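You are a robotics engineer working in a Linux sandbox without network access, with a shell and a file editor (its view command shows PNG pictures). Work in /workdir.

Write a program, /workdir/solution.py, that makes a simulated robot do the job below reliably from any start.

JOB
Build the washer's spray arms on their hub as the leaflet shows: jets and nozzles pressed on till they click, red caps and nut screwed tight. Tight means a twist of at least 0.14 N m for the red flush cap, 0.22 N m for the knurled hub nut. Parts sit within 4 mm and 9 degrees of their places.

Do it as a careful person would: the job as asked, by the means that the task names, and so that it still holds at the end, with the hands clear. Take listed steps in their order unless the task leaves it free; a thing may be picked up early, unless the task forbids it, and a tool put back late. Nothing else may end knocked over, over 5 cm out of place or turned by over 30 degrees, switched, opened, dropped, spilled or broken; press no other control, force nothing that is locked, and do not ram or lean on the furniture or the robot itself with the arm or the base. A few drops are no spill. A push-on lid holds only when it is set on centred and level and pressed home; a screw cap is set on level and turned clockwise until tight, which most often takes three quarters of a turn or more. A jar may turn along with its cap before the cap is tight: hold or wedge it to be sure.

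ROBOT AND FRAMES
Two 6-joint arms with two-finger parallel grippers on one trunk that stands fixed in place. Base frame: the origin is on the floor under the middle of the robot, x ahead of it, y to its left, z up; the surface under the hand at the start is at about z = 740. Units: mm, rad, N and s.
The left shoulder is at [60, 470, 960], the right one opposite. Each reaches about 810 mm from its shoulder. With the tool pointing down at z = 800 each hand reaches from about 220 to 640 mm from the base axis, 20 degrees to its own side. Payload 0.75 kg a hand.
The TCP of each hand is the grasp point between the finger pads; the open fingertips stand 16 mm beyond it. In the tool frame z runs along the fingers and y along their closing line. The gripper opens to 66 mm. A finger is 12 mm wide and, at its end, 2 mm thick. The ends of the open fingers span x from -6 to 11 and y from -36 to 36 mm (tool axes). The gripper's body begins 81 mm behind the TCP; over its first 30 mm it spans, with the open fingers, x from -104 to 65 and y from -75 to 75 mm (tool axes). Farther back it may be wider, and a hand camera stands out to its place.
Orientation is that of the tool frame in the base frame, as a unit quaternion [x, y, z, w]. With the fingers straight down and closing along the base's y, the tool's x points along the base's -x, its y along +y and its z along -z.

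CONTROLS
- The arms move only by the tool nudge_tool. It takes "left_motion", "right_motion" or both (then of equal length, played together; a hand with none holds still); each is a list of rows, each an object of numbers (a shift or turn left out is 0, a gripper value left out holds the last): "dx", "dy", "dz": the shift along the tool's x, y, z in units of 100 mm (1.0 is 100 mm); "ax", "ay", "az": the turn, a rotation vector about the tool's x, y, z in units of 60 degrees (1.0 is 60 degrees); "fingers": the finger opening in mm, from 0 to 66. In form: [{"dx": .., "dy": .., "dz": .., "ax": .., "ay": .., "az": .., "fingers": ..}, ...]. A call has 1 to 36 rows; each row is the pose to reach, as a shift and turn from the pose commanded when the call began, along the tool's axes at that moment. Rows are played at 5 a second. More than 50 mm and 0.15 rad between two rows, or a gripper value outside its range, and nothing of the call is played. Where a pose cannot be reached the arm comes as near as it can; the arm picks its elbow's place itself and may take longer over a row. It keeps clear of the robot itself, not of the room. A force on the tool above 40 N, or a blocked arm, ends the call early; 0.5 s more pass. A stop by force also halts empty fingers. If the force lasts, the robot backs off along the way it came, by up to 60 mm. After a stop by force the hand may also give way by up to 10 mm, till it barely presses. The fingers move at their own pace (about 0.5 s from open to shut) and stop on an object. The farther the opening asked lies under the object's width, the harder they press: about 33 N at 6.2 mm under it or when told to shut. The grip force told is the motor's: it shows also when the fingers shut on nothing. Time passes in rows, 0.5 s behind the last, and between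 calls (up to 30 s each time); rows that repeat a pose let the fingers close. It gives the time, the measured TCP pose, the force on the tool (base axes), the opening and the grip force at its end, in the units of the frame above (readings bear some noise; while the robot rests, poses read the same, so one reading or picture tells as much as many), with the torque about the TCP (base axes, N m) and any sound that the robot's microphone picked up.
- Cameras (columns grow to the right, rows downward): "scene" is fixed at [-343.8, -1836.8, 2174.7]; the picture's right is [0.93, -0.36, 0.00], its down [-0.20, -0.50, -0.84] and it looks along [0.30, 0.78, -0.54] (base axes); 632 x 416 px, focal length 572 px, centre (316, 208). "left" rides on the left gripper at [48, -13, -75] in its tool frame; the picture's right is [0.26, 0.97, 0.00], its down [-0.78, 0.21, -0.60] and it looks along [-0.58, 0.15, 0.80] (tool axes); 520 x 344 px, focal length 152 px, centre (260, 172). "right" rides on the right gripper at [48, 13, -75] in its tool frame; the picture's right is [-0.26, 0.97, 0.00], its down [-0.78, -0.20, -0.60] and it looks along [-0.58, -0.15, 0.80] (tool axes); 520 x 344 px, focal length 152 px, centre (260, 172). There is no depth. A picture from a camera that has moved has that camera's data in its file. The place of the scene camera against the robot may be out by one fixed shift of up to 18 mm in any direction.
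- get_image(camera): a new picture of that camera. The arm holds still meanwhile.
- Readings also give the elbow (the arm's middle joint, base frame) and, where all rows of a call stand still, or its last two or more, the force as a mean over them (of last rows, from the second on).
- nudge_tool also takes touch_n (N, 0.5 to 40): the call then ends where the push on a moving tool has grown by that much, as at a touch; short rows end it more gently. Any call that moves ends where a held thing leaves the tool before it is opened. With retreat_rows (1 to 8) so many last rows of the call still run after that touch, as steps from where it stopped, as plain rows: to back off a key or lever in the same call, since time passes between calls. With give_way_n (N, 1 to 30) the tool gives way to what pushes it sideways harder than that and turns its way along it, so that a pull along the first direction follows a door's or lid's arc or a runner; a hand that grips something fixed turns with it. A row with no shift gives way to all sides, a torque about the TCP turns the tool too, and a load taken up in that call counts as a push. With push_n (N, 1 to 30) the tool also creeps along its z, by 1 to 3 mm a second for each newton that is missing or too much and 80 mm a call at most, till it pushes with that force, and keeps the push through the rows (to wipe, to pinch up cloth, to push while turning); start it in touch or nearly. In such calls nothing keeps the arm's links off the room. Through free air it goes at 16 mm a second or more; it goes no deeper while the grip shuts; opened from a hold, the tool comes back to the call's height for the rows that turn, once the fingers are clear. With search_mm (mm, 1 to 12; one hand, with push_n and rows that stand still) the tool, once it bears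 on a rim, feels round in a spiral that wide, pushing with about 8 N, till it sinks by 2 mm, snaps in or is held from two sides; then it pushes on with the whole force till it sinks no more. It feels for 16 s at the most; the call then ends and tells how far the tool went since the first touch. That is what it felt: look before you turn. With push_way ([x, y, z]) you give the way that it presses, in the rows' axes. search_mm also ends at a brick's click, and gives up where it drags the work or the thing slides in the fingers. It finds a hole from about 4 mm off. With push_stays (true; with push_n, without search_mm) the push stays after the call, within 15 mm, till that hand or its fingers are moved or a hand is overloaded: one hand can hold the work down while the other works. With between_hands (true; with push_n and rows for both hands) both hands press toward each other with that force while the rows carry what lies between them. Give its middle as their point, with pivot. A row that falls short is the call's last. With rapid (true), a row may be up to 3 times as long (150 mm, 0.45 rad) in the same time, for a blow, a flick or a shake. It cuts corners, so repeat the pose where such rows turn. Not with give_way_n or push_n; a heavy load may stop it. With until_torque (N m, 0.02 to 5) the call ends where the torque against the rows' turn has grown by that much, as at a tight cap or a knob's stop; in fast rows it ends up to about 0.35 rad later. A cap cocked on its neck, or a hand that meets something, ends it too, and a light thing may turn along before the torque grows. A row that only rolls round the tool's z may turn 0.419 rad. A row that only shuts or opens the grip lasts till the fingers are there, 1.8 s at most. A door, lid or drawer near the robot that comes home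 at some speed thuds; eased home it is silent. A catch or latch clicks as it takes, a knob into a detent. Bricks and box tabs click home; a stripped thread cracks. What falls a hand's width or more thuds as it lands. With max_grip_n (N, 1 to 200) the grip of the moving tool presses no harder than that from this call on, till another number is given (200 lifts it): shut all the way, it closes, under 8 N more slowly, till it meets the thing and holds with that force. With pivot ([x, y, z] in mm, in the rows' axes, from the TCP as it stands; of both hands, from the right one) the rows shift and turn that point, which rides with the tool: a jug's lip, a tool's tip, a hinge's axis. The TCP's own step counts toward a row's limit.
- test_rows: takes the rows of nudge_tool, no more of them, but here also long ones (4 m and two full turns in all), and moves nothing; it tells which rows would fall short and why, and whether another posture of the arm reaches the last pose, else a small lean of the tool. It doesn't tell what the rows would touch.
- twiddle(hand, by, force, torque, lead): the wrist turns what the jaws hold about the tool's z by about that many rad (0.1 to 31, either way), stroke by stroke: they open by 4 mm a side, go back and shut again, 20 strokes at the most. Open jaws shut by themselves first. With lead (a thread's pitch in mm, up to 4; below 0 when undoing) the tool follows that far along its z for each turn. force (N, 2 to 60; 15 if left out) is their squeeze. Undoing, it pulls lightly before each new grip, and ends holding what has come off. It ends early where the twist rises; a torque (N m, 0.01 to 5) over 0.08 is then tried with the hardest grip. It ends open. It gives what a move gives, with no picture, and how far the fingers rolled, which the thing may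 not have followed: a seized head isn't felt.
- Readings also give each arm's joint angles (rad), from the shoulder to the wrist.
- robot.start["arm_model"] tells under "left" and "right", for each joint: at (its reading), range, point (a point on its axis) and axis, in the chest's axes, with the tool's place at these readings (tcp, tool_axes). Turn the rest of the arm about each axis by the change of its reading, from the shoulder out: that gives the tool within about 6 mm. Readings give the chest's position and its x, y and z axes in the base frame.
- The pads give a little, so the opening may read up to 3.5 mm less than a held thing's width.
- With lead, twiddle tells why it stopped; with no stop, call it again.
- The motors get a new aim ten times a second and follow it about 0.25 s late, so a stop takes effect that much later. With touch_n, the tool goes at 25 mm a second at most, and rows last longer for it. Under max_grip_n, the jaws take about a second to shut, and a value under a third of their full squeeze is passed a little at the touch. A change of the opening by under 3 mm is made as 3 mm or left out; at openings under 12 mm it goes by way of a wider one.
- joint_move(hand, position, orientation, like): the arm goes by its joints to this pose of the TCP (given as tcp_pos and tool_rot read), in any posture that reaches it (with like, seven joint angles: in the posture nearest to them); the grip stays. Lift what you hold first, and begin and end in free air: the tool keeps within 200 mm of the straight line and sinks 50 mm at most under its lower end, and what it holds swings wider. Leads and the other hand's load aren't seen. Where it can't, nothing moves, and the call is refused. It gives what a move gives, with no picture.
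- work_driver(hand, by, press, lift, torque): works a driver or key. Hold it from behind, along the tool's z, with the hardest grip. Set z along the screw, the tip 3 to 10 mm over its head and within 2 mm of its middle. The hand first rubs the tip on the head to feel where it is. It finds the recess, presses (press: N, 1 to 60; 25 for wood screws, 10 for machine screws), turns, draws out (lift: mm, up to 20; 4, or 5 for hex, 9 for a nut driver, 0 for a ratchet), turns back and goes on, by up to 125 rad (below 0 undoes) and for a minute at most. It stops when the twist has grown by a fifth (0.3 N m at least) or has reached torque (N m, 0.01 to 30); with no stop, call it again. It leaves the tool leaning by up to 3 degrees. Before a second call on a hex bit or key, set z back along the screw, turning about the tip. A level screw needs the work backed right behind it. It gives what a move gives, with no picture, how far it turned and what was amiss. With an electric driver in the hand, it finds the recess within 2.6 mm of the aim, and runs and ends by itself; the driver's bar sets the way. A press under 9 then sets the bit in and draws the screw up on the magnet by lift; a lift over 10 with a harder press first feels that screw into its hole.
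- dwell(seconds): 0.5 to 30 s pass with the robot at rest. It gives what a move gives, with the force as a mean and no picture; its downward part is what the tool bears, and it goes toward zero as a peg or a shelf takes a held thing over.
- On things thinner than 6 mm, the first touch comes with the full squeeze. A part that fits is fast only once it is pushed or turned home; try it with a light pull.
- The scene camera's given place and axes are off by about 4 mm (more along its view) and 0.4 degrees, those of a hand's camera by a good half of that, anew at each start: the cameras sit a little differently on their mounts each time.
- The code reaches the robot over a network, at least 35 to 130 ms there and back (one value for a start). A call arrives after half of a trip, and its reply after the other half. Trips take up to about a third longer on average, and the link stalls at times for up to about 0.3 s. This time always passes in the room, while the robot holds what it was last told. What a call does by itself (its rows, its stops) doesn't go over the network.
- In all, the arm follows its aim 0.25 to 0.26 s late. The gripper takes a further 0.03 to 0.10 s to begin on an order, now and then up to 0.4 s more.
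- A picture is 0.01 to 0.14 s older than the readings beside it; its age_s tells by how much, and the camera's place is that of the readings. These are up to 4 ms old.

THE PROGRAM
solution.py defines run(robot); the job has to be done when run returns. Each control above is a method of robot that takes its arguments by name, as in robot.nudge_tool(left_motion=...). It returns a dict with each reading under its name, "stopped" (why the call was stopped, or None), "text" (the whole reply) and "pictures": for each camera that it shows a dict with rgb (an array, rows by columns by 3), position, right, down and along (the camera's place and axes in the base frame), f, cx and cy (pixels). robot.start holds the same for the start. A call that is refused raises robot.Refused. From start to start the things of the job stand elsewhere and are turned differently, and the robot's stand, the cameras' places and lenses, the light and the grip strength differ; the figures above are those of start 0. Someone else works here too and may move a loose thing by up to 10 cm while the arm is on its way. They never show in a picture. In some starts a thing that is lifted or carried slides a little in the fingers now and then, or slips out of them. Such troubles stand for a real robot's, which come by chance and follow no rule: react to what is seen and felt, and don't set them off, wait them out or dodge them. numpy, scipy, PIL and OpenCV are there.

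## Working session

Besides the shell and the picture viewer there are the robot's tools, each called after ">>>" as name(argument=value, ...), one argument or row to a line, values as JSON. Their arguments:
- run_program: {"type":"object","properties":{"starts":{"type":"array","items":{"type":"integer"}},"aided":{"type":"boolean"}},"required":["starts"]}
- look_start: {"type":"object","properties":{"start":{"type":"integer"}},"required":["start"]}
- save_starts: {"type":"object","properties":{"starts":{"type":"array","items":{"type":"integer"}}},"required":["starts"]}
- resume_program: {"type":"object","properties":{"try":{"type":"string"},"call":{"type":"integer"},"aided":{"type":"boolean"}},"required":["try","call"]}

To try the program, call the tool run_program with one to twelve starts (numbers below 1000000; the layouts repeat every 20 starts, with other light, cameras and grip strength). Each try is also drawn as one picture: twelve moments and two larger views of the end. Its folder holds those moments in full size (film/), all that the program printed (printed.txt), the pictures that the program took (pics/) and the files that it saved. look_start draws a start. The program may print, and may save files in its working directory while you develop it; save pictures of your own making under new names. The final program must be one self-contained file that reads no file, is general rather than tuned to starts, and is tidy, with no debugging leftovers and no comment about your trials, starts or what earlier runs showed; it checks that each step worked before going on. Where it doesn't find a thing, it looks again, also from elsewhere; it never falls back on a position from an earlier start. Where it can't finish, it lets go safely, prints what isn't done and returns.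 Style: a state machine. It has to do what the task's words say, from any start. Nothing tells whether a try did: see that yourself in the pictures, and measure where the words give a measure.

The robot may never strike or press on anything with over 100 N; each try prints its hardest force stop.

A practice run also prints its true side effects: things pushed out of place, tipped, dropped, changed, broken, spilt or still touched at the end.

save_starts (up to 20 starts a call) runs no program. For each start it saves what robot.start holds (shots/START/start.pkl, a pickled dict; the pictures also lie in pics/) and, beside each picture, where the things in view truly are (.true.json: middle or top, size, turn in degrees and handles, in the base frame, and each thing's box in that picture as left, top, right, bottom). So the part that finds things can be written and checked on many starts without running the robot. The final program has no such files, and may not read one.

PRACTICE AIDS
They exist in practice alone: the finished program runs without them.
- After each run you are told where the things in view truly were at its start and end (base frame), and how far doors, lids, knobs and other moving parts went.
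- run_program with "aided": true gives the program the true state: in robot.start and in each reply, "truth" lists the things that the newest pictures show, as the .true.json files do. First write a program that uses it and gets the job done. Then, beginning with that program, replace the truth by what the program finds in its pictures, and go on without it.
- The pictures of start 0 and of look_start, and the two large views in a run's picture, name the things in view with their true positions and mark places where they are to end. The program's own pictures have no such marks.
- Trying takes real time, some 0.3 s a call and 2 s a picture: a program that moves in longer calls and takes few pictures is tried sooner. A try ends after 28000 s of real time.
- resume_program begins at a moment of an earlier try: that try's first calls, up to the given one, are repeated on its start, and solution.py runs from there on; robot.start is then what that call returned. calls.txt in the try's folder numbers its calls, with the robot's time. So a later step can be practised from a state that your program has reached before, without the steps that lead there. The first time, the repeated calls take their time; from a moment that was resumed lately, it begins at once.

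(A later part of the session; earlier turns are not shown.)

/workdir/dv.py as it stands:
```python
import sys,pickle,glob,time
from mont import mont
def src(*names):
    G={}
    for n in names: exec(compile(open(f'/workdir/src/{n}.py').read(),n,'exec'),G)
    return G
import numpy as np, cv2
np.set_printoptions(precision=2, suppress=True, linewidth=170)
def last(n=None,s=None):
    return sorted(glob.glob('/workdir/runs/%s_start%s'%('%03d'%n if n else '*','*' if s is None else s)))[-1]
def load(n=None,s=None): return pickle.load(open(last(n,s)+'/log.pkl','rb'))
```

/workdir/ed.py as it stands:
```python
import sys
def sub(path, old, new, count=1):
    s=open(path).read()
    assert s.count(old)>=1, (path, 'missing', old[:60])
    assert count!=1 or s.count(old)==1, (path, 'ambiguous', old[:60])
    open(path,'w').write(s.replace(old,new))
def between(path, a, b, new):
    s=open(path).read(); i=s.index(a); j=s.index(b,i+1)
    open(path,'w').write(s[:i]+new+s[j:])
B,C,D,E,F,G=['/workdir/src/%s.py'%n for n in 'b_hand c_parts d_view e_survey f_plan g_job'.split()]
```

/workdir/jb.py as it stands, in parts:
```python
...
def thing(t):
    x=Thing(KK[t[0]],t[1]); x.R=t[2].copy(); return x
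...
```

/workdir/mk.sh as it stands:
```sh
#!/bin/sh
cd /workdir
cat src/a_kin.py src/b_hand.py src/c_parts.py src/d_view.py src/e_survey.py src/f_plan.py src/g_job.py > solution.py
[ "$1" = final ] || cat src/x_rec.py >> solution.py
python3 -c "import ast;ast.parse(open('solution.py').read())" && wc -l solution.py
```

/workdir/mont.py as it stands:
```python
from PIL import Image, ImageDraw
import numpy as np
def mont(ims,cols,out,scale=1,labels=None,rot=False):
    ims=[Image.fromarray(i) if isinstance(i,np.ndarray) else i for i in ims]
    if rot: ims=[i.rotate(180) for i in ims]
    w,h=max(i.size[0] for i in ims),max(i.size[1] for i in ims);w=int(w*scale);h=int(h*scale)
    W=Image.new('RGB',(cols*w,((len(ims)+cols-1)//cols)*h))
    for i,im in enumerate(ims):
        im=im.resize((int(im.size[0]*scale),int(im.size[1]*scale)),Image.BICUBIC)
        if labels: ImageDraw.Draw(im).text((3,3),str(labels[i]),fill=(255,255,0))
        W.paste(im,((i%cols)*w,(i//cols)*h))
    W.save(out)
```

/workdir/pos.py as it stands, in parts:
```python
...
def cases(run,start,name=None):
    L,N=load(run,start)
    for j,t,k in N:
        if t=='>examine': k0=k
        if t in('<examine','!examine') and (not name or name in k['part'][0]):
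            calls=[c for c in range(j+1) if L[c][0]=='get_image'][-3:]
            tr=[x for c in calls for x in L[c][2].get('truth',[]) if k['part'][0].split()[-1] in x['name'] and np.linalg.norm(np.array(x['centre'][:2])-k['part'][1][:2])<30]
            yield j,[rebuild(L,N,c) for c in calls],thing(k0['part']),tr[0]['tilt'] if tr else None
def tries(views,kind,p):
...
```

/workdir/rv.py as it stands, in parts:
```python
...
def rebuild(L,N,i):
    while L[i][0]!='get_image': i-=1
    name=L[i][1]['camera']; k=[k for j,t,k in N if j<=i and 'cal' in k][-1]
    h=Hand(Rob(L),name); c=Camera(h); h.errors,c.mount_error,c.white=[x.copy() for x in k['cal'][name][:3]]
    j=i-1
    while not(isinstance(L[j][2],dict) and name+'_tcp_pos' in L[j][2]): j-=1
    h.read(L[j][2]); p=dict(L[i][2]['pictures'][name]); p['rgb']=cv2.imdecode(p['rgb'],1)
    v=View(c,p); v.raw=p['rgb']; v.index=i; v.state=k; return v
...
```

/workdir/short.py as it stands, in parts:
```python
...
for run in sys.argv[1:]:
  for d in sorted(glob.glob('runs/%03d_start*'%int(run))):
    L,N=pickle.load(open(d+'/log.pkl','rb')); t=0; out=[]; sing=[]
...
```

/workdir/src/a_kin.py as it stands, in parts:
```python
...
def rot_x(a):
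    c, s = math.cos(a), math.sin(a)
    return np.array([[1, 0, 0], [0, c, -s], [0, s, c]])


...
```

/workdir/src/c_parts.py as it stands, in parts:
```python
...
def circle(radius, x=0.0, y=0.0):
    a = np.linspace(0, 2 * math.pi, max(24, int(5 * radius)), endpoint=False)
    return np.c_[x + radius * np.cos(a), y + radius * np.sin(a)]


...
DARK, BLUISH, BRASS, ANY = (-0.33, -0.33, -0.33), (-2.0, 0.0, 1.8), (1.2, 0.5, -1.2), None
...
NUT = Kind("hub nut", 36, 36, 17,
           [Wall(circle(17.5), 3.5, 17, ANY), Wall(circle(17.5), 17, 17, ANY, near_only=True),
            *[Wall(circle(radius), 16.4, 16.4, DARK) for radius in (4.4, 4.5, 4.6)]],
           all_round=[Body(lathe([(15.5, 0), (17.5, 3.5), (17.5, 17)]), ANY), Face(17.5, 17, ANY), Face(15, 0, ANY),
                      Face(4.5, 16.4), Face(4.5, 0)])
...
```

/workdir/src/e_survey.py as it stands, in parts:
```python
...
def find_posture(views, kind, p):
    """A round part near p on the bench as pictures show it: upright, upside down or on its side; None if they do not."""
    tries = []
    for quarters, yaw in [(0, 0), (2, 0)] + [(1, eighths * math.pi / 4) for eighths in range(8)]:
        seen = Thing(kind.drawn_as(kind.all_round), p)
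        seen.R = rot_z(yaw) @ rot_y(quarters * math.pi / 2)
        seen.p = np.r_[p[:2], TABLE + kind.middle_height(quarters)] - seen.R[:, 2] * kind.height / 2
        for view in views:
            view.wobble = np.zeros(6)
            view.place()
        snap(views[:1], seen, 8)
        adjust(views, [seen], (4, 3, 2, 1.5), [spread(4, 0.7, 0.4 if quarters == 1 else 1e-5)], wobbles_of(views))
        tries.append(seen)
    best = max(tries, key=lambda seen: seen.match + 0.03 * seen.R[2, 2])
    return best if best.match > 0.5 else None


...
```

```bash
cd /workdir && cat src/a_kin.py src/b_hand.py src/f_plan.py
```

```text
import copy
import functools
import itertools
import math
from typing import NamedTuple

import cv2
import numpy as np
from scipy.linalg import block_diag
from scipy.spatial.transform import Rotation

TABLE = 740.0
UP = np.array([0.0, 0.0, 1.0])
rad = math.radians


# ---------------------------------------------------------------- arm model

UPPER_ARM = np.array([59.55, 0.0, 300.0])
FOREARM = 300.0
WRIST_TO_TCP = 199.8


def rot_x(a):
    c, s = math.cos(a), math.sin(a)
    return np.array([[1, 0, 0], [0, c, -s], [0, s, c]])


def rot_y(a):
    c, s = math.cos(a), math.sin(a)
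    return np.array([[c, 0, s], [0, 1, 0], [-s, 0, c]])


def rot_z(a):
    c, s = math.cos(a), math.sin(a)
    return np.array([[c, -s, 0], [s, c, 0], [0, 0, 1]])


def from_rotvec(v):
    return cv2.Rodrigues(np.asarray(v, float))[0]


def to_rotvec(R):
    return Rotation.from_matrix(R).as_rotvec()


def wrap(angle, period=2 * math.pi):
    return (angle + period / 2) % period - period / 2


def norm(v):
    return float(np.linalg.norm(v))


def tool_axes(yaw, tilt):
    """Fingers down, then swung up by tilt toward the heading yaw; the jaws close level."""
    return rot_z(yaw) @ rot_y(math.pi - tilt)


def yaw_tilt(R):
    yaw = math.atan2(-R[0, 1], R[1, 1])
    return yaw, math.atan2(R[0, 2] * math.cos(yaw) + R[1, 2] * math.sin(yaw), -R[2, 2])


def shoulder(side):
    return np.array([60.0, 470.0 * side, 960.0])


def chain(side, q):
    """The TCP's pose, and each joint's axis with a point on it."""
    R0 = rot_z(-side * q[0])
    R1 = R0 @ rot_y(q[1])
    R2 = R1 @ rot_y(q[2])
    R3 = R2 @ rot_z(-side * q[3])
    R = R3 @ rot_y(q[4]) @ rot_z(-side * q[5])
    base = shoulder(side)
    elbow = base + R1 @ UPPER_ARM
    wrist = elbow + R2[:, 2] * FOREARM
    axes = np.array([-side * UP, R0[:, 1], R0[:, 1], -side * R2[:, 2], R3[:, 1], -side * R[:, 2]])
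    return wrist + R[:, 2] * WRIST_TO_TCP, R, axes, np.array([base, base, elbow, wrist, wrist, wrist])


def forward(side, q):
    return chain(side, q)[:2]


def inverse(side, p, R, roll=0.0):
    """Joint angles for a pose, elbow up and forearm rolled nearest to roll; None out of reach."""
    w = p - R[:, 2] * WRIST_TO_TCP - shoulder(side)
    upper, bend = norm(UPPER_ARM), math.atan2(UPPER_ARM[0], UPPER_ARM[2])
    c = (w @ w - upper ** 2 - FOREARM ** 2) / (2 * upper * FOREARM)
    if abs(c) > 1:
        return None
    e, heading = math.acos(c), math.atan2(w[1], w[0])
    q1 = (math.atan2(math.hypot(w[0], w[1]), w[2]) - bend
          - math.atan2(FOREARM * math.sin(e), upper + FOREARM * math.cos(e)))
    M = (rot_z(heading) @ rot_y(q1 + e + bend)).T @ R
    q3 = roll + wrap(-side * math.atan2(M[1, 2], M[0, 2]) - roll, math.pi)
    M = rot_z(side * q3) @ M
    return np.array([-side * heading, q1, e + bend, q3, math.atan2(M[0, 2], M[2, 2]),
                     -side * math.atan2(M[1, 0], M[1, 1])])


def jacobian(side, q, point=None):
    """Rows 0-2: mm that a point of the tool moves per rad; rows 3-5: the tool's turn."""
    p, _, axes, points = chain(side, q)
    return np.vstack([np.cross(axes, (p if point is None else point) - points).T, axes.T])


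def gravity_torque(side, q):
    _, R, axes, points = chain(side, q)
    torque = np.zeros(6)
    for last, kg, centre in ((1, 0.8, (points[1] + points[2]) / 2), (2, 0.8, (points[2] + points[3]) / 2),
                             (5, 1.0, points[3] + 80 * R[:, 2])):
        arm = (centre - points[:last + 1]) / 1000
        torque[:last + 1] += 9.81 * kg * (axes[:last + 1, 1] * arm[:, 0] - axes[:last + 1, 0] * arm[:, 1])
    return torque


def fit_angles(side, q, p, R, lever):
    """Sharpens the coarse joint readings by a finer reading of the tool's pose."""
    p0, R0 = forward(side, q)
    J = jacobian(side, q) * np.array([1, 1, 1, lever, lever, lever])[:, None]
    miss = np.r_[p - p0, to_rotvec(R @ R0.T) * lever]
    return q + np.linalg.solve(J.T @ J + 60.0 ** 2 * np.eye(6), J.T @ miss)


# ---------------------------------------------------------------- moving a hand

PAD = np.array([3.5, 0.0, 11.0])                         # middle of the pads' ends, tool frame
STIFFNESS = np.array([48, 260, 227, 78, 80, 12.0])       # N m per rad of each joint's servo
SAG = np.array([0, 2.4, 2.2, 15, 13, 0]) * 1e-3          # rad per N m of gravity
FRICTION = np.array([4, 11, 6.5, 1.5, 1, 1.5]) * 1e-3    # rad by which a joint trails its command
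LEARNING = np.array([0.6, 0.6, 0.5, 0.4, 0.35, 0.4])     # share of a joint's miss that is corrected
JOINT_RANGE = np.array([[-2.9, -1.7, 0.36, -2.9, -1.7, -2.9], [2.9, 1.19, 2.9, 2.9, 2.1, 2.9]])


class Setback(Exception):
    """A step did not go as planned."""


def true_pose(side, q, errors):
    """The TCP's pose at the motor angles q, given the arm's errors: 6 joint offsets, 4 joint
    compliances, 3 shifts and 2 leans of its foot, and 3 turns of its camera."""
    p, R = forward(side, q + joint_errors(side, q, errors))
    lean = from_rotvec([*errors[13:15], 0])
    return shoulder(side) + errors[10:13] + lean @ (p - shoulder(side)), lean @ R


def joint_errors(side, q, errors):
    return errors[:6] + np.r_[0, errors[6:10], 0] * gravity_torque(side, q)


class Hand:
    """One arm, steered joint by joint with its sag and friction allowed for."""

    def __init__(self, robot, name):
        self.robot, self.name = robot, name
        self.side = 1 if name == "left" else -1
        self.errors = np.zeros(18)
        self.way = np.zeros(6)
        self.forth, self.back = FRICTION.copy(), -FRICTION
        self.heard, self.adrift = "", True
        self.read(robot.start)
        self.command = self.q - SAG * gravity_torque(self.side, self.q)
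        self.goal = self.pose()

    def read(self, reply):
        def reading(key):
            return np.array(reply[f"{self.name}_{key}"], float)

        axes = Rotation.from_quat(reading("tool_rot")).as_matrix()
        self.q = fit_angles(self.side, reading("joint angles")[[0, 1, 3, 4, 5, 6]],
                            reading("tcp_pos"), axes, 100)
        self.force = reading("mean force" if f"{self.name}_mean force" in reply else "force")
        self.torque = reading("wrist_torque")
        self.opening, self.squeeze = float(reading("opening")), float(reading("finger_force"))
        self.heard += str(reply.get("heard", ""))

    def pose(self, q=None):
        return true_pose(self.side, self.q if q is None else q, self.errors)

    def angles(self, p, R, roll=0.0):
        """Motor angles that truly bring the TCP to a pose; None where there are none."""
        lean, foot = from_rotvec([*self.errors[13:15], 0]), shoulder(self.side)
        q = inverse(self.side, foot + lean.T @ (p - foot - self.errors[10:13]), lean.T @ R, roll)
        if q is None:
            return None
        q = q - joint_errors(self.side, q - joint_errors(self.side, q, self.errors), self.errors)
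        return q if (q > JOINT_RANGE[0]).all() and (q < JOINT_RANGE[1]).all() else None

    def azimuth(self, p):
        return math.atan2(p[1] - shoulder(self.side)[1], p[0] - shoulder(self.side)[0])

    def send(self, commands, fingers=None, **options):
        """Plays joint commands as rows of the tool."""
        p0, R0 = forward(self.side, self.command)
        rows = []
        for q in commands:
            p, R = forward(self.side, q)
            step = np.r_[R0.T @ (p - p0) / 100, to_rotvec(R0.T @ R) / rad(60)]
            rows.append(dict(zip(("dx", "dy", "dz", "ax", "ay", "az"), step.tolist())))
            if fingers is not None:
                rows[-1]["fingers"] = float(np.clip(fingers, 0, 66))
        reply = self.robot.nudge_tool(**{f"{self.name}_motion": rows}, **options)
        self.read(reply)
        self.command = commands[-1]
        stopped = reply["stopped"] or next((key for key in reply if "out of reach" in key), None)
        if stopped:
            self.command, self.goal = self.q - SAG * gravity_torque(self.side, self.q), self.pose()
            self.adrift = True
            raise Setback(stopped.split(";")[0])

    def drive(self, path, fingers=None, rest=1, push=None, free=True, way=None, **options):
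        """Leads the joints along a path, each ahead by what it trails in the way it goes. With push,
        the pads bear on with that force. In free air, what is missing at the end corrects that lead."""
        commands, last, previous, turned_at = [], self.q, self.command, self.q
        for q in path:
            moves = abs(q - last) > 0.0025
            now = np.where(moves, np.sign(q - last), self.way) if way is None else np.array(way, float)
            turned_at = np.where(now != self.way, last, turned_at)
            self.way, last = now, np.where(moves, q, last)
            lead = (self.forth * (1 + now) + self.back * (1 - now)) / 2
            command = q - SAG * gravity_torque(self.side, q) + lead
            if push is not None:
                p, R = forward(self.side, q)
                command += jacobian(self.side, q, p + R @ PAD)[:3].T @ push / 1000 / STIFFNESS
            (p0, R0), (p1, R1) = forward(self.side, previous), forward(self.side, command)
            steps = 1 + int(max(norm(p1 - p0) / 40, norm(to_rotvec(R0.T @ R1)) / 0.13,
                                abs(command - previous).max() / 0.2))
            commands += list(np.linspace(previous, command, steps + 1)[1:])
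            previous = command
        commands += [previous] * rest
        for i in range(0, len(commands), 36):
            self.send(commands[i:i + 36], fingers, **options)
        if free:
            lesson = np.clip(path[-1] - self.q, -0.012, 0.012) * LEARNING * (abs(path[-1] - turned_at) > 0.007)
            self.forth = np.clip(self.forth + lesson * (self.way > 0), FRICTION - 0.012, FRICTION + 0.012)
            self.back = np.clip(self.back + lesson * (self.way < 0), -FRICTION - 0.012, 0.012 - FRICTION)

    def angles_after(self, last, p, R):
        """The angles for a pose that follow on the angles last. A straight wrist is a chance to unwind."""
        return self.angles(p, R, last[3] if abs(last[4]) > 0.1 else 0.0)

    def track(self, poses, last):
        path = []
        for p, R in poses:
            last = self.angles_after(last, p, R)
            if last is None:
                raise Setback(f"the {self.name} hand cannot reach {p.round()}")
            path.append(last)
        return path

    def follow(self, poses, **options):
        path = self.track(poses, self.q)
        self.goal = poses[-1]
        self.drive([q for q in path[:-1] if abs(q[4]) > 0.1] + path[-1:], **options)

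    def line(self, p, R=None, step=10.0, **options):
        p0, R0 = self.goal
        turn = np.zeros(3) if R is None else to_rotvec(R0.T @ R)
        steps = max(1, math.ceil(max(norm(p - p0) / step, norm(turn) / 0.1)))
        self.follow([(p0 + (p - p0) * s, R0 @ from_rotvec(turn * s))
                     for s in np.linspace(0, 1, steps + 1)[1:]], **options)

    def within_reach(self, p, R):
        """The position nearest to p, toward the shoulder or away from it, that the hand reaches with these axes."""
        wrist = (p - R[:, 2] * WRIST_TO_TCP - shoulder(self.side)) * [1, 1, 0]
        way = wrist / norm(wrist) * (-1 if norm(wrist) > 260 else 1)
        return next((p + by * way for by in range(0, 240, 3) if self.angles(p + by * way, R) is not None), p)

    def rise(self, q, by):
        """Joint path straight up from the angles q, as far as the reach allows."""
        (p, R), path = self.pose(q), [q]
        for dz in np.linspace(0, by, math.ceil(by / 25) + 1)[1:]:
            q = self.angles_after(path[-1], self.within_reach(p + UP * dz, R), R)
            if q is not None and (abs(q[4]) > 0.15 or dz == by):
                path.append(q)
        return path

    def travel(self, p, R, shortfall, **options):
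        """Goes up, across by the joints, and straight down to a pose.
        shortfall(p, R) tells how much higher the hand has to be to pass a pose safely."""
        up = self.rise(self.q, shortfall(*self.pose()))
        down = self.rise(*self.track([(p, R)], np.zeros(6)), shortfall(p, R))[::-1]
        steps = math.ceil(max(abs(down[0] - up[-1]) * [25, 25, 18, 9, 12, 9]))
        across = np.linspace(up[-1], down[0], steps + 1)[1:-1]
        for _ in range(2):
            poses = [self.pose(q) for q in across]
            lifts = np.array([shortfall(*pose) for pose in poses])
            for i, q in enumerate(across):
                lift = max(lifts - 18 * np.maximum(abs(np.arange(len(lifts)) - i) - 1, 0))
                q[1] -= lift / max(norm((poses[i][0] - shoulder(self.side))[:2]), 250)
        self.goal = p, R
        self.drive(up[1:] + list(across) + down, **options)

    def miss(self):
        return self.pose()[0] - self.goal[0]

    def blocked(self):
        return self.miss()[2] > 3.5 and self.force[2] > 8

    def come_down(self, p, R, run_up=8.0, **options):
        """Reaches a pose from run_up above it, with every joint under way."""
        above, q = self.track([(self.within_reach(p + UP * run_up, R), R), (p, R)], self.q)
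        start = np.where(abs(above - q) > 0.008, above, q - 0.008 * np.where(self.way < 0, -1, 1))
        self.goal = p, R
        self.drive([start, *np.linspace(start, q, 2 + int(run_up / 4))], **options)

    def settle(self, tolerance, tries=3):
        for _ in range(tries):
            if norm(self.miss() * [1, 1, 0.5]) < tolerance or self.blocked():
                break
            self.come_down(*self.goal)

    def set_fingers(self, opening, rest=3):
        self.send([self.command] * rest, opening)

    def relax(self, **options):
        """Takes the load off the joints where they stand."""
        self.goal = self.pose()
        self.drive([self.q], free=False, way=np.zeros(6), **options)

    def anchor(self):
        """Tells the robot, in free air, which pose counts as commanded, if a stop has left that in doubt."""
        if self.adrift:
            p, R = forward(self.side, self.command)
            self.read(self.robot.joint_move(hand=self.name, position=p.tolist(),
                                            orientation=Rotation.from_matrix(R).as_quat().tolist()))
            self.adrift = False


# ---------------------------------------------------------------- choosing grips

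TILTS = [rad(t) for t in (0, 12, 24, 35, 44, 50, 55)]
SWINGS = [rad(s) for s in (0, 15, -15, 30, -30, 45, -45, 60, -60, 80, -80, 100, -100, 125, -125, 150, -150)]
FINGERTIP = np.array([3.8, 0.0, 12.8])


def grid(xs, ys, zs):
    return np.array(list(itertools.product(xs, ys, zs)), float)


def finger_points():
    """Points on one finger; y counts from its inner face."""
    sections = []
    for z in (16, 10, 3, -5, -14, -24, -35, -47, -60):
        back, front, outer = (np.interp(-z, (-16, 0, 20, 38, 62), sizes) for sizes in (
            (-1, -6, -14, -28, -28), (8.6, 11, 16, 28, 28), (2.5, 9.5, 18, 27, 30)))
        sections.append(grid(np.linspace(back, front, 3 if z > -10 else 5), np.linspace(0, outer, 2 if z > -10 else 3), [z]))
    return np.vstack(sections)


FINGER = finger_points()
GRIPPER = np.vstack([
    grid((-20, -7, 7, 20), np.linspace(-76, 76, 13), [-73]), grid((-20, 20), np.linspace(-76, 76, 13), [-96]),
    *[grid([x], (-24, -12, 0, 12, 24), [z]) for x, z in ((33, -85), (45, -75), (55, -69), (66, -79), (52, -92))],
    grid(np.linspace(-115, -35, 6), (-30, -15, 0, 15, 30), [-95]),
    grid([25], (-35, -18, 0, 18, 35), np.linspace(-110, -240, 9))])


@functools.lru_cache(maxsize=None)
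def hand_points(opening):
    finger = FINGER + [0, opening / 2, 0]
    return np.vstack([finger, finger * [1, -1, 1], GRIPPER])


def clearance(points, blocks):
    """How far points stay from blocks, room overhead counting threefold."""
    level, upright = gaps(points, blocks)
    return np.hypot(np.maximum(level, 0), 3 * np.maximum(upright, 0)).min(initial=99)


class Hold:
    """How a part sits in a hand: its place and its axes in the tool frame."""

    def __init__(self, hand, kind, tilt):
        self.hand, self.kind, self.tilt = hand, kind, tilt
        R = tool_axes(0, tilt)
        lowest = 16 * math.cos(tilt) + max(8.6 * math.sin(tilt), -math.sin(tilt))
        self.p, self.R = R.T @ [(R @ PAD)[0], 0, -kind.grip_height - lowest], R.T
        self.room = clearance((GRIPPER - self.p) @ self.R, Thing(kind, np.zeros(3)).blocks())
        self.taken, self.seen, self.strained = (self.p, self.R), True, False

    def tool_pose(self, p, heading):
        """Where the tool is when the part stands upright at p."""
        R = rot_z(heading) @ self.R.T
        return p - R @ self.p, R

    def part_pose(self, p, R):
        return p + R @ self.p, R @ self.R

    def sound(self):
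        """Whether the part is still held as it was meant to be."""
        tips = (np.array([(8.6, 0, 16), (-1, 0, 16)]) - self.p) @ self.R
        turned = norm(to_rotvec(tool_axes(0, self.tilt) @ self.R))
        return self.seen and turned < 0.17 and 1 < tips[:, 2].min() < self.kind.grip_height + 4.5

    def cost(self, p, heading, blocks, lift):
        """How awkward it is to have the part at p, coming straight down from lift above it."""
        tcp, R = self.tool_pose(p, heading)
        low = self.hand.angles(tcp, R)
        high = low if low is None else self.hand.angles(tcp + UP * lift, R, low[3])
        least_bend = 0.52 if p[2] < TABLE + 5 else 0.68
        if high is None or min(low[2], high[2]) < least_bend or low[4] * high[4] < 0 or min(abs(low[4]), abs(high[4])) < 0.2:
            return math.inf
        room = min(self.room, clearance(hand_points(self.kind.jaws) @ R.T + tcp, blocks))
        if room < 3:
            return math.inf
        looking = self.hand.angles(tcp + UP * (lift + 50), R, high[3])
        wrist_flips = looking is not None and (looking[4] * np.sign(low[4]) < 0.15 or abs(looking[3]) > 1.5)
        return (5 * wrist_flips + (max(0, 16 - room) / 5) ** 2 + (wrap(heading - self.hand.azimuth(p)) / 1.2) ** 2
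                + (max(0, 0.95 - high[2], high[2] - 2.45) / 0.18) ** 2 + (max(0, 0.5 - abs(low[4])) / 0.25) ** 2
                + (low[3] / 1.5) ** 2 + (self.tilt / 0.7) ** 2)

    def best_heading(self, place, blocks, lift=30.0, sweep=0.0):
        """Cost and heading of the best way to have the part at a place, and to turn it clockwise by sweep."""
        blocks = blocks[gaps(place.p[None], blocks)[0][0] < 260]
        azimuth = self.hand.azimuth(place.p)
        headings = (place.yaw, place.yaw + math.pi) if self.kind.long else [azimuth + swing for swing in SWINGS]
        best = math.inf, azimuth
        for heading in headings:
            cost = 0.0
            for turned in np.linspace(0, sweep, math.ceil(sweep / 0.4) + 1):
                cost = max(cost, self.cost(place.p, heading - turned, blocks, lift))
                if cost >= best[0]:
                    break
            best = min(best, (cost, heading))
        return best


class Pinch(Hold):
    """A hold on the very middle of a round part that has toppled by so many quarter turns toward the heading."""

    def __init__(self, hand, kind, tilt, quarters):
        super().__init__(hand, kind, tilt)
        self.p = FINGERTIP - self.R[:, 2] * kind.middle_height(quarters)
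        self.quarters, self.seen = quarters, False


def quarter_turn(hand, kind, quarters):
    """The holds in which a toppled part is taken and then left a quarter turn nearer to upright."""
    first, last = (rad(50), rad(-40)) if quarters < 0 else (rad(-40), rad(50))
    return Pinch(hand, kind, first, quarters), Pinch(hand, kind, last, quarters - np.sign(quarters))


class Move(NamedTuple):
    """One way to take a part from where it is to a place."""
    cost: float
    hold: Hold = None
    pick_heading: float = 0.0
    place: Thing = None
    place_heading: float = 0.0


def cheapest(moves):
    return min(moves, key=lambda move: move.cost, default=Move(math.inf))


class Options:
    """For each hand and tilt, the best way to have a part at one place."""

    def __init__(self, hands, place, blocks, lift=30.0, sweep=0.0):
        self.place, self.ways = place, {}
        for hand in hands:
            if norm((place.p - shoulder(hand.side))[:2]) < 790:
                for tilt in TILTS:
                    self.ways[hand, tilt] = Hold(hand, place.kind, tilt).best_heading(place, blocks, lift, sweep)

    def cost(self):
        return min((cost for cost, _ in self.ways.values()), default=math.inf)

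    def move_to(self, goal):
        return cheapest(Move(cost + goal.ways[key][0], Hold(key[0], self.place.kind, key[1]), heading,
                             goal.place, goal.ways[key][1]) for key, (cost, heading) in self.ways.items() if key in goal.ways)


def plan_righting(hand, kind, toppled, places, blocks):
    """A hand's ways to bring a toppled part to one of some places: a quarter turn nearer to upright, or as it lies,
    so that it can be turned from there. Yields the hold to take it in, and the move with the hold to leave it in."""
    def round_about(p):
        return [hand.azimuth(p) + swing for swing in SWINGS]

    spot, top = toppled.footing, toppled.R[:, 2]
    for sign in (1, -1):
        quarters = sign * (2 if top[2] < -0.7 else 1)
        headings = round_about(spot) if top[2] < -0.7 else [math.atan2(sign * top[1], sign * top[0])]
        for take, leave in [quarter_turn(hand, kind, quarters)] + [[Pinch(hand, kind, tilt, quarters)] * 2 for tilt in TILTS[::2]]:
            cost, heading = min((take.cost(spot, heading, blocks, 30), heading) for heading in headings)
            holds = [leave, quarter_turn(hand, kind, leave.quarters)[0]] if leave.quarters else [leave]
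            if cost < math.inf:
                yield take, cheapest(
                    Move(cost + 30 * abs(leave.quarters) + sum(hold.cost(place.p, there, blocks, 30) for hold in holds),
                         leave, heading, place, there) for place in places for there in round_about(place.p))
```

```bash
cd /workdir && cat rv.py && cat mkres.py && cat /tmp/x5.py && time python3 pos.py
```

```text
# rebuild views from a log
from dv import *
G=src('a_kin','b_hand','c_parts','d_view','e_survey','f_plan'); globals().update({k:v for k,v in G.items() if not k.startswith('__')})
class Rob:
    def __init__(s,L): s.start=L[0][2]
def rebuild(L,N,i):
    while L[i][0]!='get_image': i-=1
    name=L[i][1]['camera']; k=[k for j,t,k in N if j<=i and 'cal' in k][-1]
    h=Hand(Rob(L),name); c=Camera(h); h.errors,c.mount_error,c.white=[x.copy() for x in k['cal'][name][:3]]
    j=i-1
    while not(isinstance(L[j][2],dict) and name+'_tcp_pos' in L[j][2]): j-=1
    h.read(L[j][2]); p=dict(L[i][2]['pictures'][name]); p['rgb']=cv2.imdecode(p['rgb'],1)
    v=View(c,p); v.raw=p['rgb']; v.index=i; v.state=k; return v
def thing(t,kind=None):
    K={k.name:k for k in G.values() if isinstance(k,Kind)}; x=Thing(kind or K[t[0]],t[1]); x.R=t[2].copy(); return x
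def draw(v,things,at,half=45,z=4):
    c=v.project(np.array(at,float))[0]; M=np.array([[z,0,half*z-c[0]*z+(z-1)/2],[0,z,half*z-c[1]*z+(z-1)/2]],'f4')
    im=cv2.warpAffine(np.ascontiguousarray(v.raw[:,:,::-1]),M,(2*half*z,)*2,flags=cv2.INTER_CUBIC)
    for t,col in zip(things,[(0,0,255),(0,255,0),(255,128,0)]*9):
        for pts,n,_ in v.edges(t):
            for q in (v.project(pts)[0]-c+half)*z: cv2.circle(im,(int(q[0]),int(q[1])),1,col,-1)
    cv2.putText(im,str(v.index),(3,14),0,.5,(0,255,255),1); return im
def sheet(ims,n,name='v/pv.png'):
    ims=ims+[ims[0]*0]*(-len(ims)%n); cv2.imwrite(name,np.vstack([np.hstack(ims[i:i+n]) for i in range(0,len(ims),n)]))
# dev: mkres.py RUN START SEAT [extra.py] -> solution.py that resumes at the first choose of that seat
from dv import *
import base64,subprocess
L,N=load(int(sys.argv[1]),int(sys.argv[2])); seat=int(sys.argv[3])
i,_,k=[x for x in N if x[1]=='<choose' and x[2]['seat']==min(seat,17)][-(seat>17)]
st=dict(L[0][2]); st['pictures']={n:{a:(np.asarray(b).tolist()) for a,b in p.items() if a!='rgb'} for n,p in st['pictures'].items()}; st.pop('truth',None)
last={}
for h in('left','right'):
    j=i
    while not(isinstance(L[j][2],dict) and h+'_tcp_pos' in L[j][2]): j-=1
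    last.update({a:b for a,b in L[j][2].items() if a.startswith(h)})
st0={a:b for a,b in st.items()}
blob=base64.b64encode(pickle.dumps((st0,last,k))).decode()
subprocess.run(['./mk.sh'])
open('solution.py','a').write('''
import base64
def _run(robot):
    st0,last,k=pickle.loads(base64.b64decode("%s"))
    robot.start=st0; LOG[0]=('start',{},st0); J=Job(robot); KK={x.name:x for x in list(globals().values()) if isinstance(x,Kind)}
    def th(t):
        x=Thing(KK[t[0]],t[1]); x.R=t[2].copy(); return x
    J.hub=th(k['hub']); J.loose=[th(t) for t in k['loose']]
    for s,t in zip(J.seats,k['mounted']): s.part=th(t); s.done=True
    for h in J.hands:
        h.errors,J.cameras[h].mount_error,J.cameras[h].white,h.forth,h.back=k['cal'][h.name]
        h.read(last); h.command=h.q-SAG*gravity_torque(h.side,h.q); h.goal=h.pose(); h.anchor()
    J.hand=[h for h in J.hands if h.name==k['hand']][0]
    J.survey=J.choose
    if 'hook' in globals(): hook(J)
    J.run()
'''%blob+(open(sys.argv[4]).read() if len(sys.argv)>4 else ''))
print('resume try=%s call=%d'%(last_ if 0 else '%03d_start%s'%(int(sys.argv[1]),sys.argv[2]),i))

def hook(J):
    todo=[NUT,NOZZLE,CAP,JET,SPACER,NUT,NOZZLE]
    st=dict(stage=0)
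    def choose():
        J.seat.failures=0
        if not todo: return J.finish
        kind=todo.pop(0); st['stage']=0
        parts=[t for t in J.loose if t.kind is kind]
        J.part=parts[len(todo)%len(parts)]; print('==',kind.name)
        return J.examine
    ex=J.examine
    def examine():
        nxt=ex(); P=J.posture; kind=J.part.kind
        tr=[(t['centre'],t['tilt']) for t in LOG[-1][2].get('truth',[]) if kind.name.split()[-1] in t['name'] and norm(np.array(t['centre'][:2])-J.part.p[:2])<30]
        print(len(LOG)-1,'seen',P.footing,P.R[:,2],'m %.2f'%P.match,'true',tr)
        st['stage']+=1
        if st['stage']==1 or st['stage']==2 and kind in(NUT,CAP) and abs(P.R[2,2])<.5:
            P.p=P.at([0,0,kind.height]); P.R=P.R@rot_x(math.pi); return J.turn_up
        return nxt
    J.choose=choose; J.examine=examine; J.survey=choose
8 0 [0.78 0.56 0.3  0.4  0.39 0.33 0.34 0.4  0.37 0.34]
31 90 [0.26 0.28 0.81 0.34 0.34 0.32 0.68 0.35 0.35 0.33]
52 180 [0.78 0.83 0.54 0.35 0.41 0.43 0.5  0.45 0.32 0.39]
252 180 [0.72 0.74 0.44 0.29 0.35 0.39 0.45 0.26 0.34 0.46]
273 90 [0.29 0.45 0.58 0.42 0.38 0.75 0.52 0.35 0.18 0.31]
295 0 [0.75 0.53 0.34 0.26 0.25 0.33 0.28 0.28 0.36 0.41]
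real	0m1.961s
user	0m2.039s
sys	0m0.072s
```

View /workdir/v/pv.png

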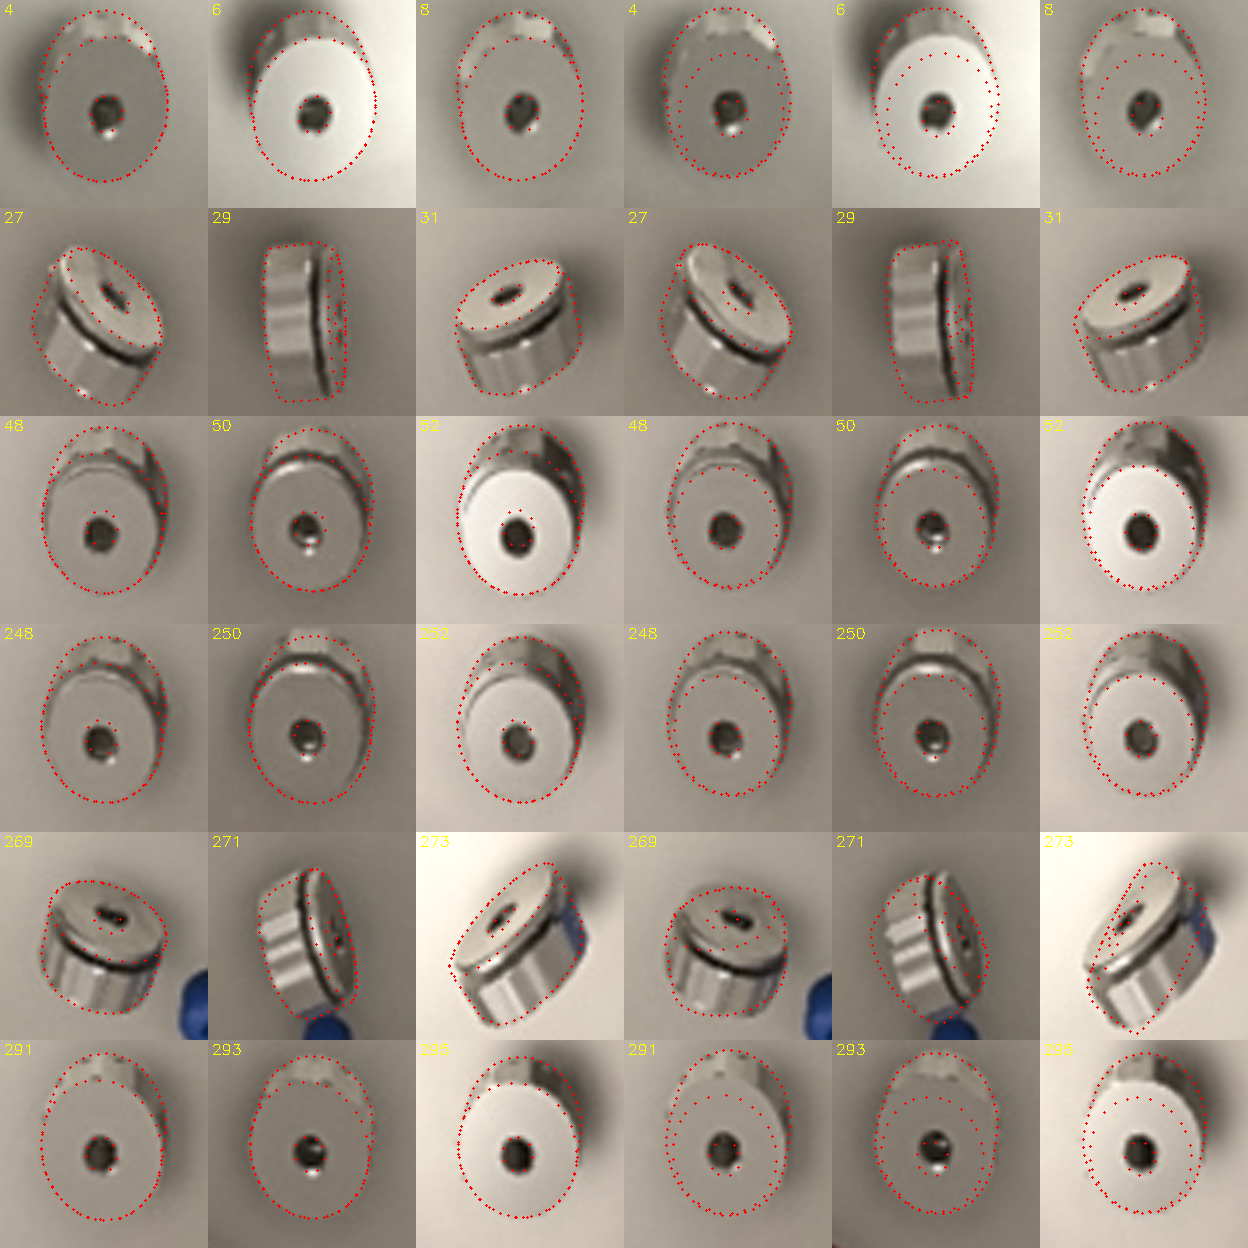

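```bash
cd /workdir && cat dv.py && ls runs | tail -60 | tr '\n' ' ' && cat > pos2.py <<'EOF'
from pos import *
import glob
def fetches(run,start,name):
    L,N=load(run,start)
    j0=None
    for j,t,k in N:
        if t=='>fetch': j0=j;k0=k
        if t=='<fetch' and name in k['part'][0]:
            calls=[c for c in range(j0,j+1) if L[c][0]=='get_image']
            if len(calls)==2: yield [rebuild(L,N,c) for c in calls],thing(k['part'])
class Face2(Wall):
    def __init__(self, radius, z, colour=DARK, near_only=False):
        super().__init__(circle(radius), z, z, colour, near_only)
    def edges(self, view, p, R):
        return super().edges(view, p, R if self.top > 0 else R @ rot_x(math.pi))
body=NUT.all_round[0]
M={'old':NUT.all_round,
   'groove':[body,Face2(17.5,17,ANY),Face2(15,0,ANY),Face2(17.5,-3.5,ANY,True),Face2(4.5,16.4),Face2(4.5,0)],
   }
def score(views,p):
    out=[]
    for n,m in M.items():
        NUT.all_round=m; T=tries(views,NUT,p); out+=[T[0].match,T[1].match,max(t.match for t in T[2:])]
    return np.array(out)
for j,views,part,tilt in cases(42,39,'nut'): print('exam',tilt,score(views,part.p))
for run in (38,40):
    for d in sorted(glob.glob('runs/%03d_start*'%run)):
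        s=int(d.split('start')[1])
        for views,part in fetches(run,s,'nut'): print(run,s,score(views,part.p))
EOF
time python3 pos2.py
```

```text
import sys,pickle,glob,time
from mont import mont
def src(*names):
    G={}
    for n in names: exec(compile(open(f'/workdir/src/{n}.py').read(),n,'exec'),G)
    return G
import numpy as np, cv2
np.set_printoptions(precision=2, suppress=True, linewidth=170)
def last(n=None,s=None):
    return sorted(glob.glob('/workdir/runs/%s_start%s'%('%03d'%n if n else '*','*' if s is None else s)))[-1]
def load(n=None,s=None): return pickle.load(open(last(n,s)+'/log.pkl','rb'))
029_start1 029_start10 029_start15 029_start2 029_start5 029_start6 029_start9 030_start6 031_start0 031_start1 031_start10 031_start15 031_start2 031_start5 031_start6 031_start9 032_start6 033_start11 033_start12 033_start13 033_start14 033_start16 033_start17 033_start18 033_start19 033_start3 033_start4 033_start7 033_start8 034_start4 035_start14 036_start17 037_start3 038_start20 038_start21 038_start22 038_start23 038_start24 038_start25 038_start26 038_start27 038_start28 038_start29 038_start30 038_start31 039_start26 040_start32 040_start33 040_start34 040_start35 040_start36 040_start37 040_start38 040_start39 040_start40 040_start41 040_start42 040_start43 041_start34 042_start39 exam 0 [0.78 0.56 0.4  0.78 0.62 0.4 ]
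exam 90 [0.26 0.28 0.81 0.26 0.26 0.73]
exam 180 [0.78 0.83 0.54 0.78 0.8  0.5 ]
exam 180 [0.72 0.74 0.46 0.72 0.73 0.45]
exam 90 [0.29 0.45 0.75 0.29 0.44 0.75]
exam 0 [0.75 0.53 0.41 0.75 0.57 0.36]
38 21 [0.89 0.64 0.48 0.89 0.66 0.48]
38 22 [0.84 0.59 0.48 0.84 0.6  0.48]
38 23 [0.63 0.22 0.38 0.63 0.44 0.33]
38 24 [0.8  0.56 0.42 0.8  0.56 0.41]
38 24 [0.91 0.69 0.48 0.91 0.7  0.47]
38 25 [0.85 0.61 0.43 0.85 0.64 0.43]
38 26 [0.71 0.42 0.31 0.71 0.44 0.3 ]
38 26 [0.75 0.54 0.41 0.75 0.54 0.41]
38 27 [0.59 0.38 0.36 0.59 0.42 0.36]
38 28 [0.9  0.68 0.46 0.9  0.68 0.46]
38 29 [0.84 0.61 0.54 0.84 0.65 0.5 ]
38 30 [0.84 0.6  0.46 0.84 0.62 0.39]
38 31 [0.92 0.68 0.49 0.92 0.7  0.48]
40 32 [0.9  0.67 0.44 0.9  0.68 0.43]
40 33 [0.85 0.59 0.44 0.85 0.64 0.44]
40 33 [0.77 0.49 0.45 0.77 0.53 0.44]
40 35 [0.53 0.43 0.34 0.53 0.39 0.33]
40 36 [0.69 0.43 0.4  0.69 0.49 0.36]
40 37 [0.79 0.62 0.41 0.79 0.61 0.41]
40 38 [0.76 0.54 0.4  0.76 0.58 0.38]
40 39 [0.49 0.64 0.47 0.49 0.68 0.4 ]
40 40 [0.76 0.5  0.41 0.76 0.52 0.41]
40 41 [0.92 0.68 0.54 0.92 0.72 0.51]
40 42 [0.87 0.65 0.44 0.87 0.66 0.43]
40 43 [0.69 0.18 0.44 0.69 0.46 0.41]
real	0m17.317s
user	0m17.129s
sys	0m0.263s
```

```bash
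cd /workdir && PYTHONPATH=. python3 - <<'EOF'
from ed import *
sub(E,'''    best = max(tries, key=lambda seen: seen.match + 0.03 * seen.R[2, 2])
''','''    # Upright has the benefit of the doubt, but not for the nut: upside down, its groove passes for its rim.
    best = max(tries, key=lambda seen: seen.match + (-0.03 if kind is NUT else 0.03) * seen.R[2, 2])
''')
EOF
./mk.sh && cp -r src old/src_043 && cat src/x_rec.py
```

```text
1994 solution.py


# ---- development only
import pickle, time, traceback, copy
np.set_printoptions(precision=2, suppress=True, linewidth=170)
LOG = []
class Recorder:
    def __init__(s, robot):
        s.r = robot; s.start = robot.start; s.Refused = robot.Refused; LOG.append(('start', {}, robot.start))
    def __getattr__(s, name):
        def call(**kw):
            try: rep = getattr(s.r, name)(**kw)
            except s.r.Refused as e:
                LOG.append((name, kw, str(e))); raise
            keep = dict(rep)
            if name == 'get_image':
                keep['pictures'] = {k: dict(v, rgb=cv2.imencode('.jpg', v['rgb'], [cv2.IMWRITE_JPEG_QUALITY, 97, cv2.IMWRITE_JPEG_SAMPLING_FACTOR, cv2.IMWRITE_JPEG_SAMPLING_FACTOR_444])[1]) for k, v in rep['pictures'].items()}
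            else: keep['pictures'] = {}
            keep['text'] = keep['text'][-400:] if keep.get('stopped') or keep.get('heard') else ''
            LOG.append((name, kw, keep)); return rep
        return call
NOTES = []
def note(tag, **kw): NOTES.append((len(LOG) - 1, tag, kw))
def _th(t): return None if t is None else (t.kind.name, t.p.copy(), t.R.copy(), t.match)
def _snap(J):
    return dict(hand=J.hand.name, seat=J.seats.index(J.seat), part=_th(J.part), place=_th(getattr(J, 'place', None)), hub=_th(J.hub),
                hold=J.hold and (J.hold.p.copy(), J.hold.R.copy(), J.hold.tilt), pose=J.hand.pose(), goal=J.hand.goal,
                loose=[_th(t) for t in J.loose], mounted=[_th(t) for t in J.mounted()],
                move=J.move and J.move.hold and (J.move.cost, J.move.hold.hand.name, J.move.hold.tilt, J.move.pick_heading, _th(J.move.place), J.move.place_heading),
                cal={h.name: (h.errors.copy(), J.cameras[h].mount_error.copy(), J.cameras[h].white.copy(), h.forth.copy(), h.back.copy()) for h in J.hands})
def _wrap(name):
    f = getattr(Job, name)
    @functools.wraps(f)
    def g(J, *a, **k):
        note('>' + name, args=[x for x in a if isinstance(x, (int, float))], **_snap(J))
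        try: r = f(J, *a, **k)
        except Exception as e:
            note('!' + name, error=repr(e), **_snap(J)); raise
        note('<' + name, result=((r[1], r[0] and r[0].lean, r[0] and r[0].p) if name == 'standing' else None), **_snap(J)); return r
    setattr(Job, name, g)
for _n in list(vars(Job)):
    if callable(vars(Job)[_n]) and not isinstance(vars(Job)[_n], staticmethod) and _n not in ('__init__', 'run', 'carrier', 'straight_place', 'mounted', 'obstacles', 'held_at', 'shoot', 'free_places', 'go', 'use', 'carry', 'shortfall', 'on_peg', 'holds_on', 'clicked', 'report', 'measure'): _wrap(_n)
_adjust = adjust
def adjust(views, things, *a, **k):
    before = [_th(t) for t in things]; _adjust(views, things, *a, **k)
    if len(views) < 6: note('adjust', before=before, after=[_th(t) for t in things], views=[(v.index, v.position.copy(), v.axes.copy(), v.wobble.copy()) for v in views])
_vinit = View.__init__
def _vi(v, *a):
    v.index = len(LOG) - 1; _vinit(v, *a)
View.__init__ = _vi
_drive = Hand.drive
def _dr(h, path, *a, **k):
    try: _drive(h, path, *a, **k)
    finally: note('drive', hand=h.name, goal=h.goal, pose=h.pose(), push=k.get('push'), force=h.force, torque=h.torque, opening=h.opening, heard=h.heard[-60:])
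Hand.drive = _dr
_run = run
def run(robot):
    try: _run(Recorder(robot))
    finally: pickle.dump((LOG, NOTES), open('log.pkl', 'wb'))
```

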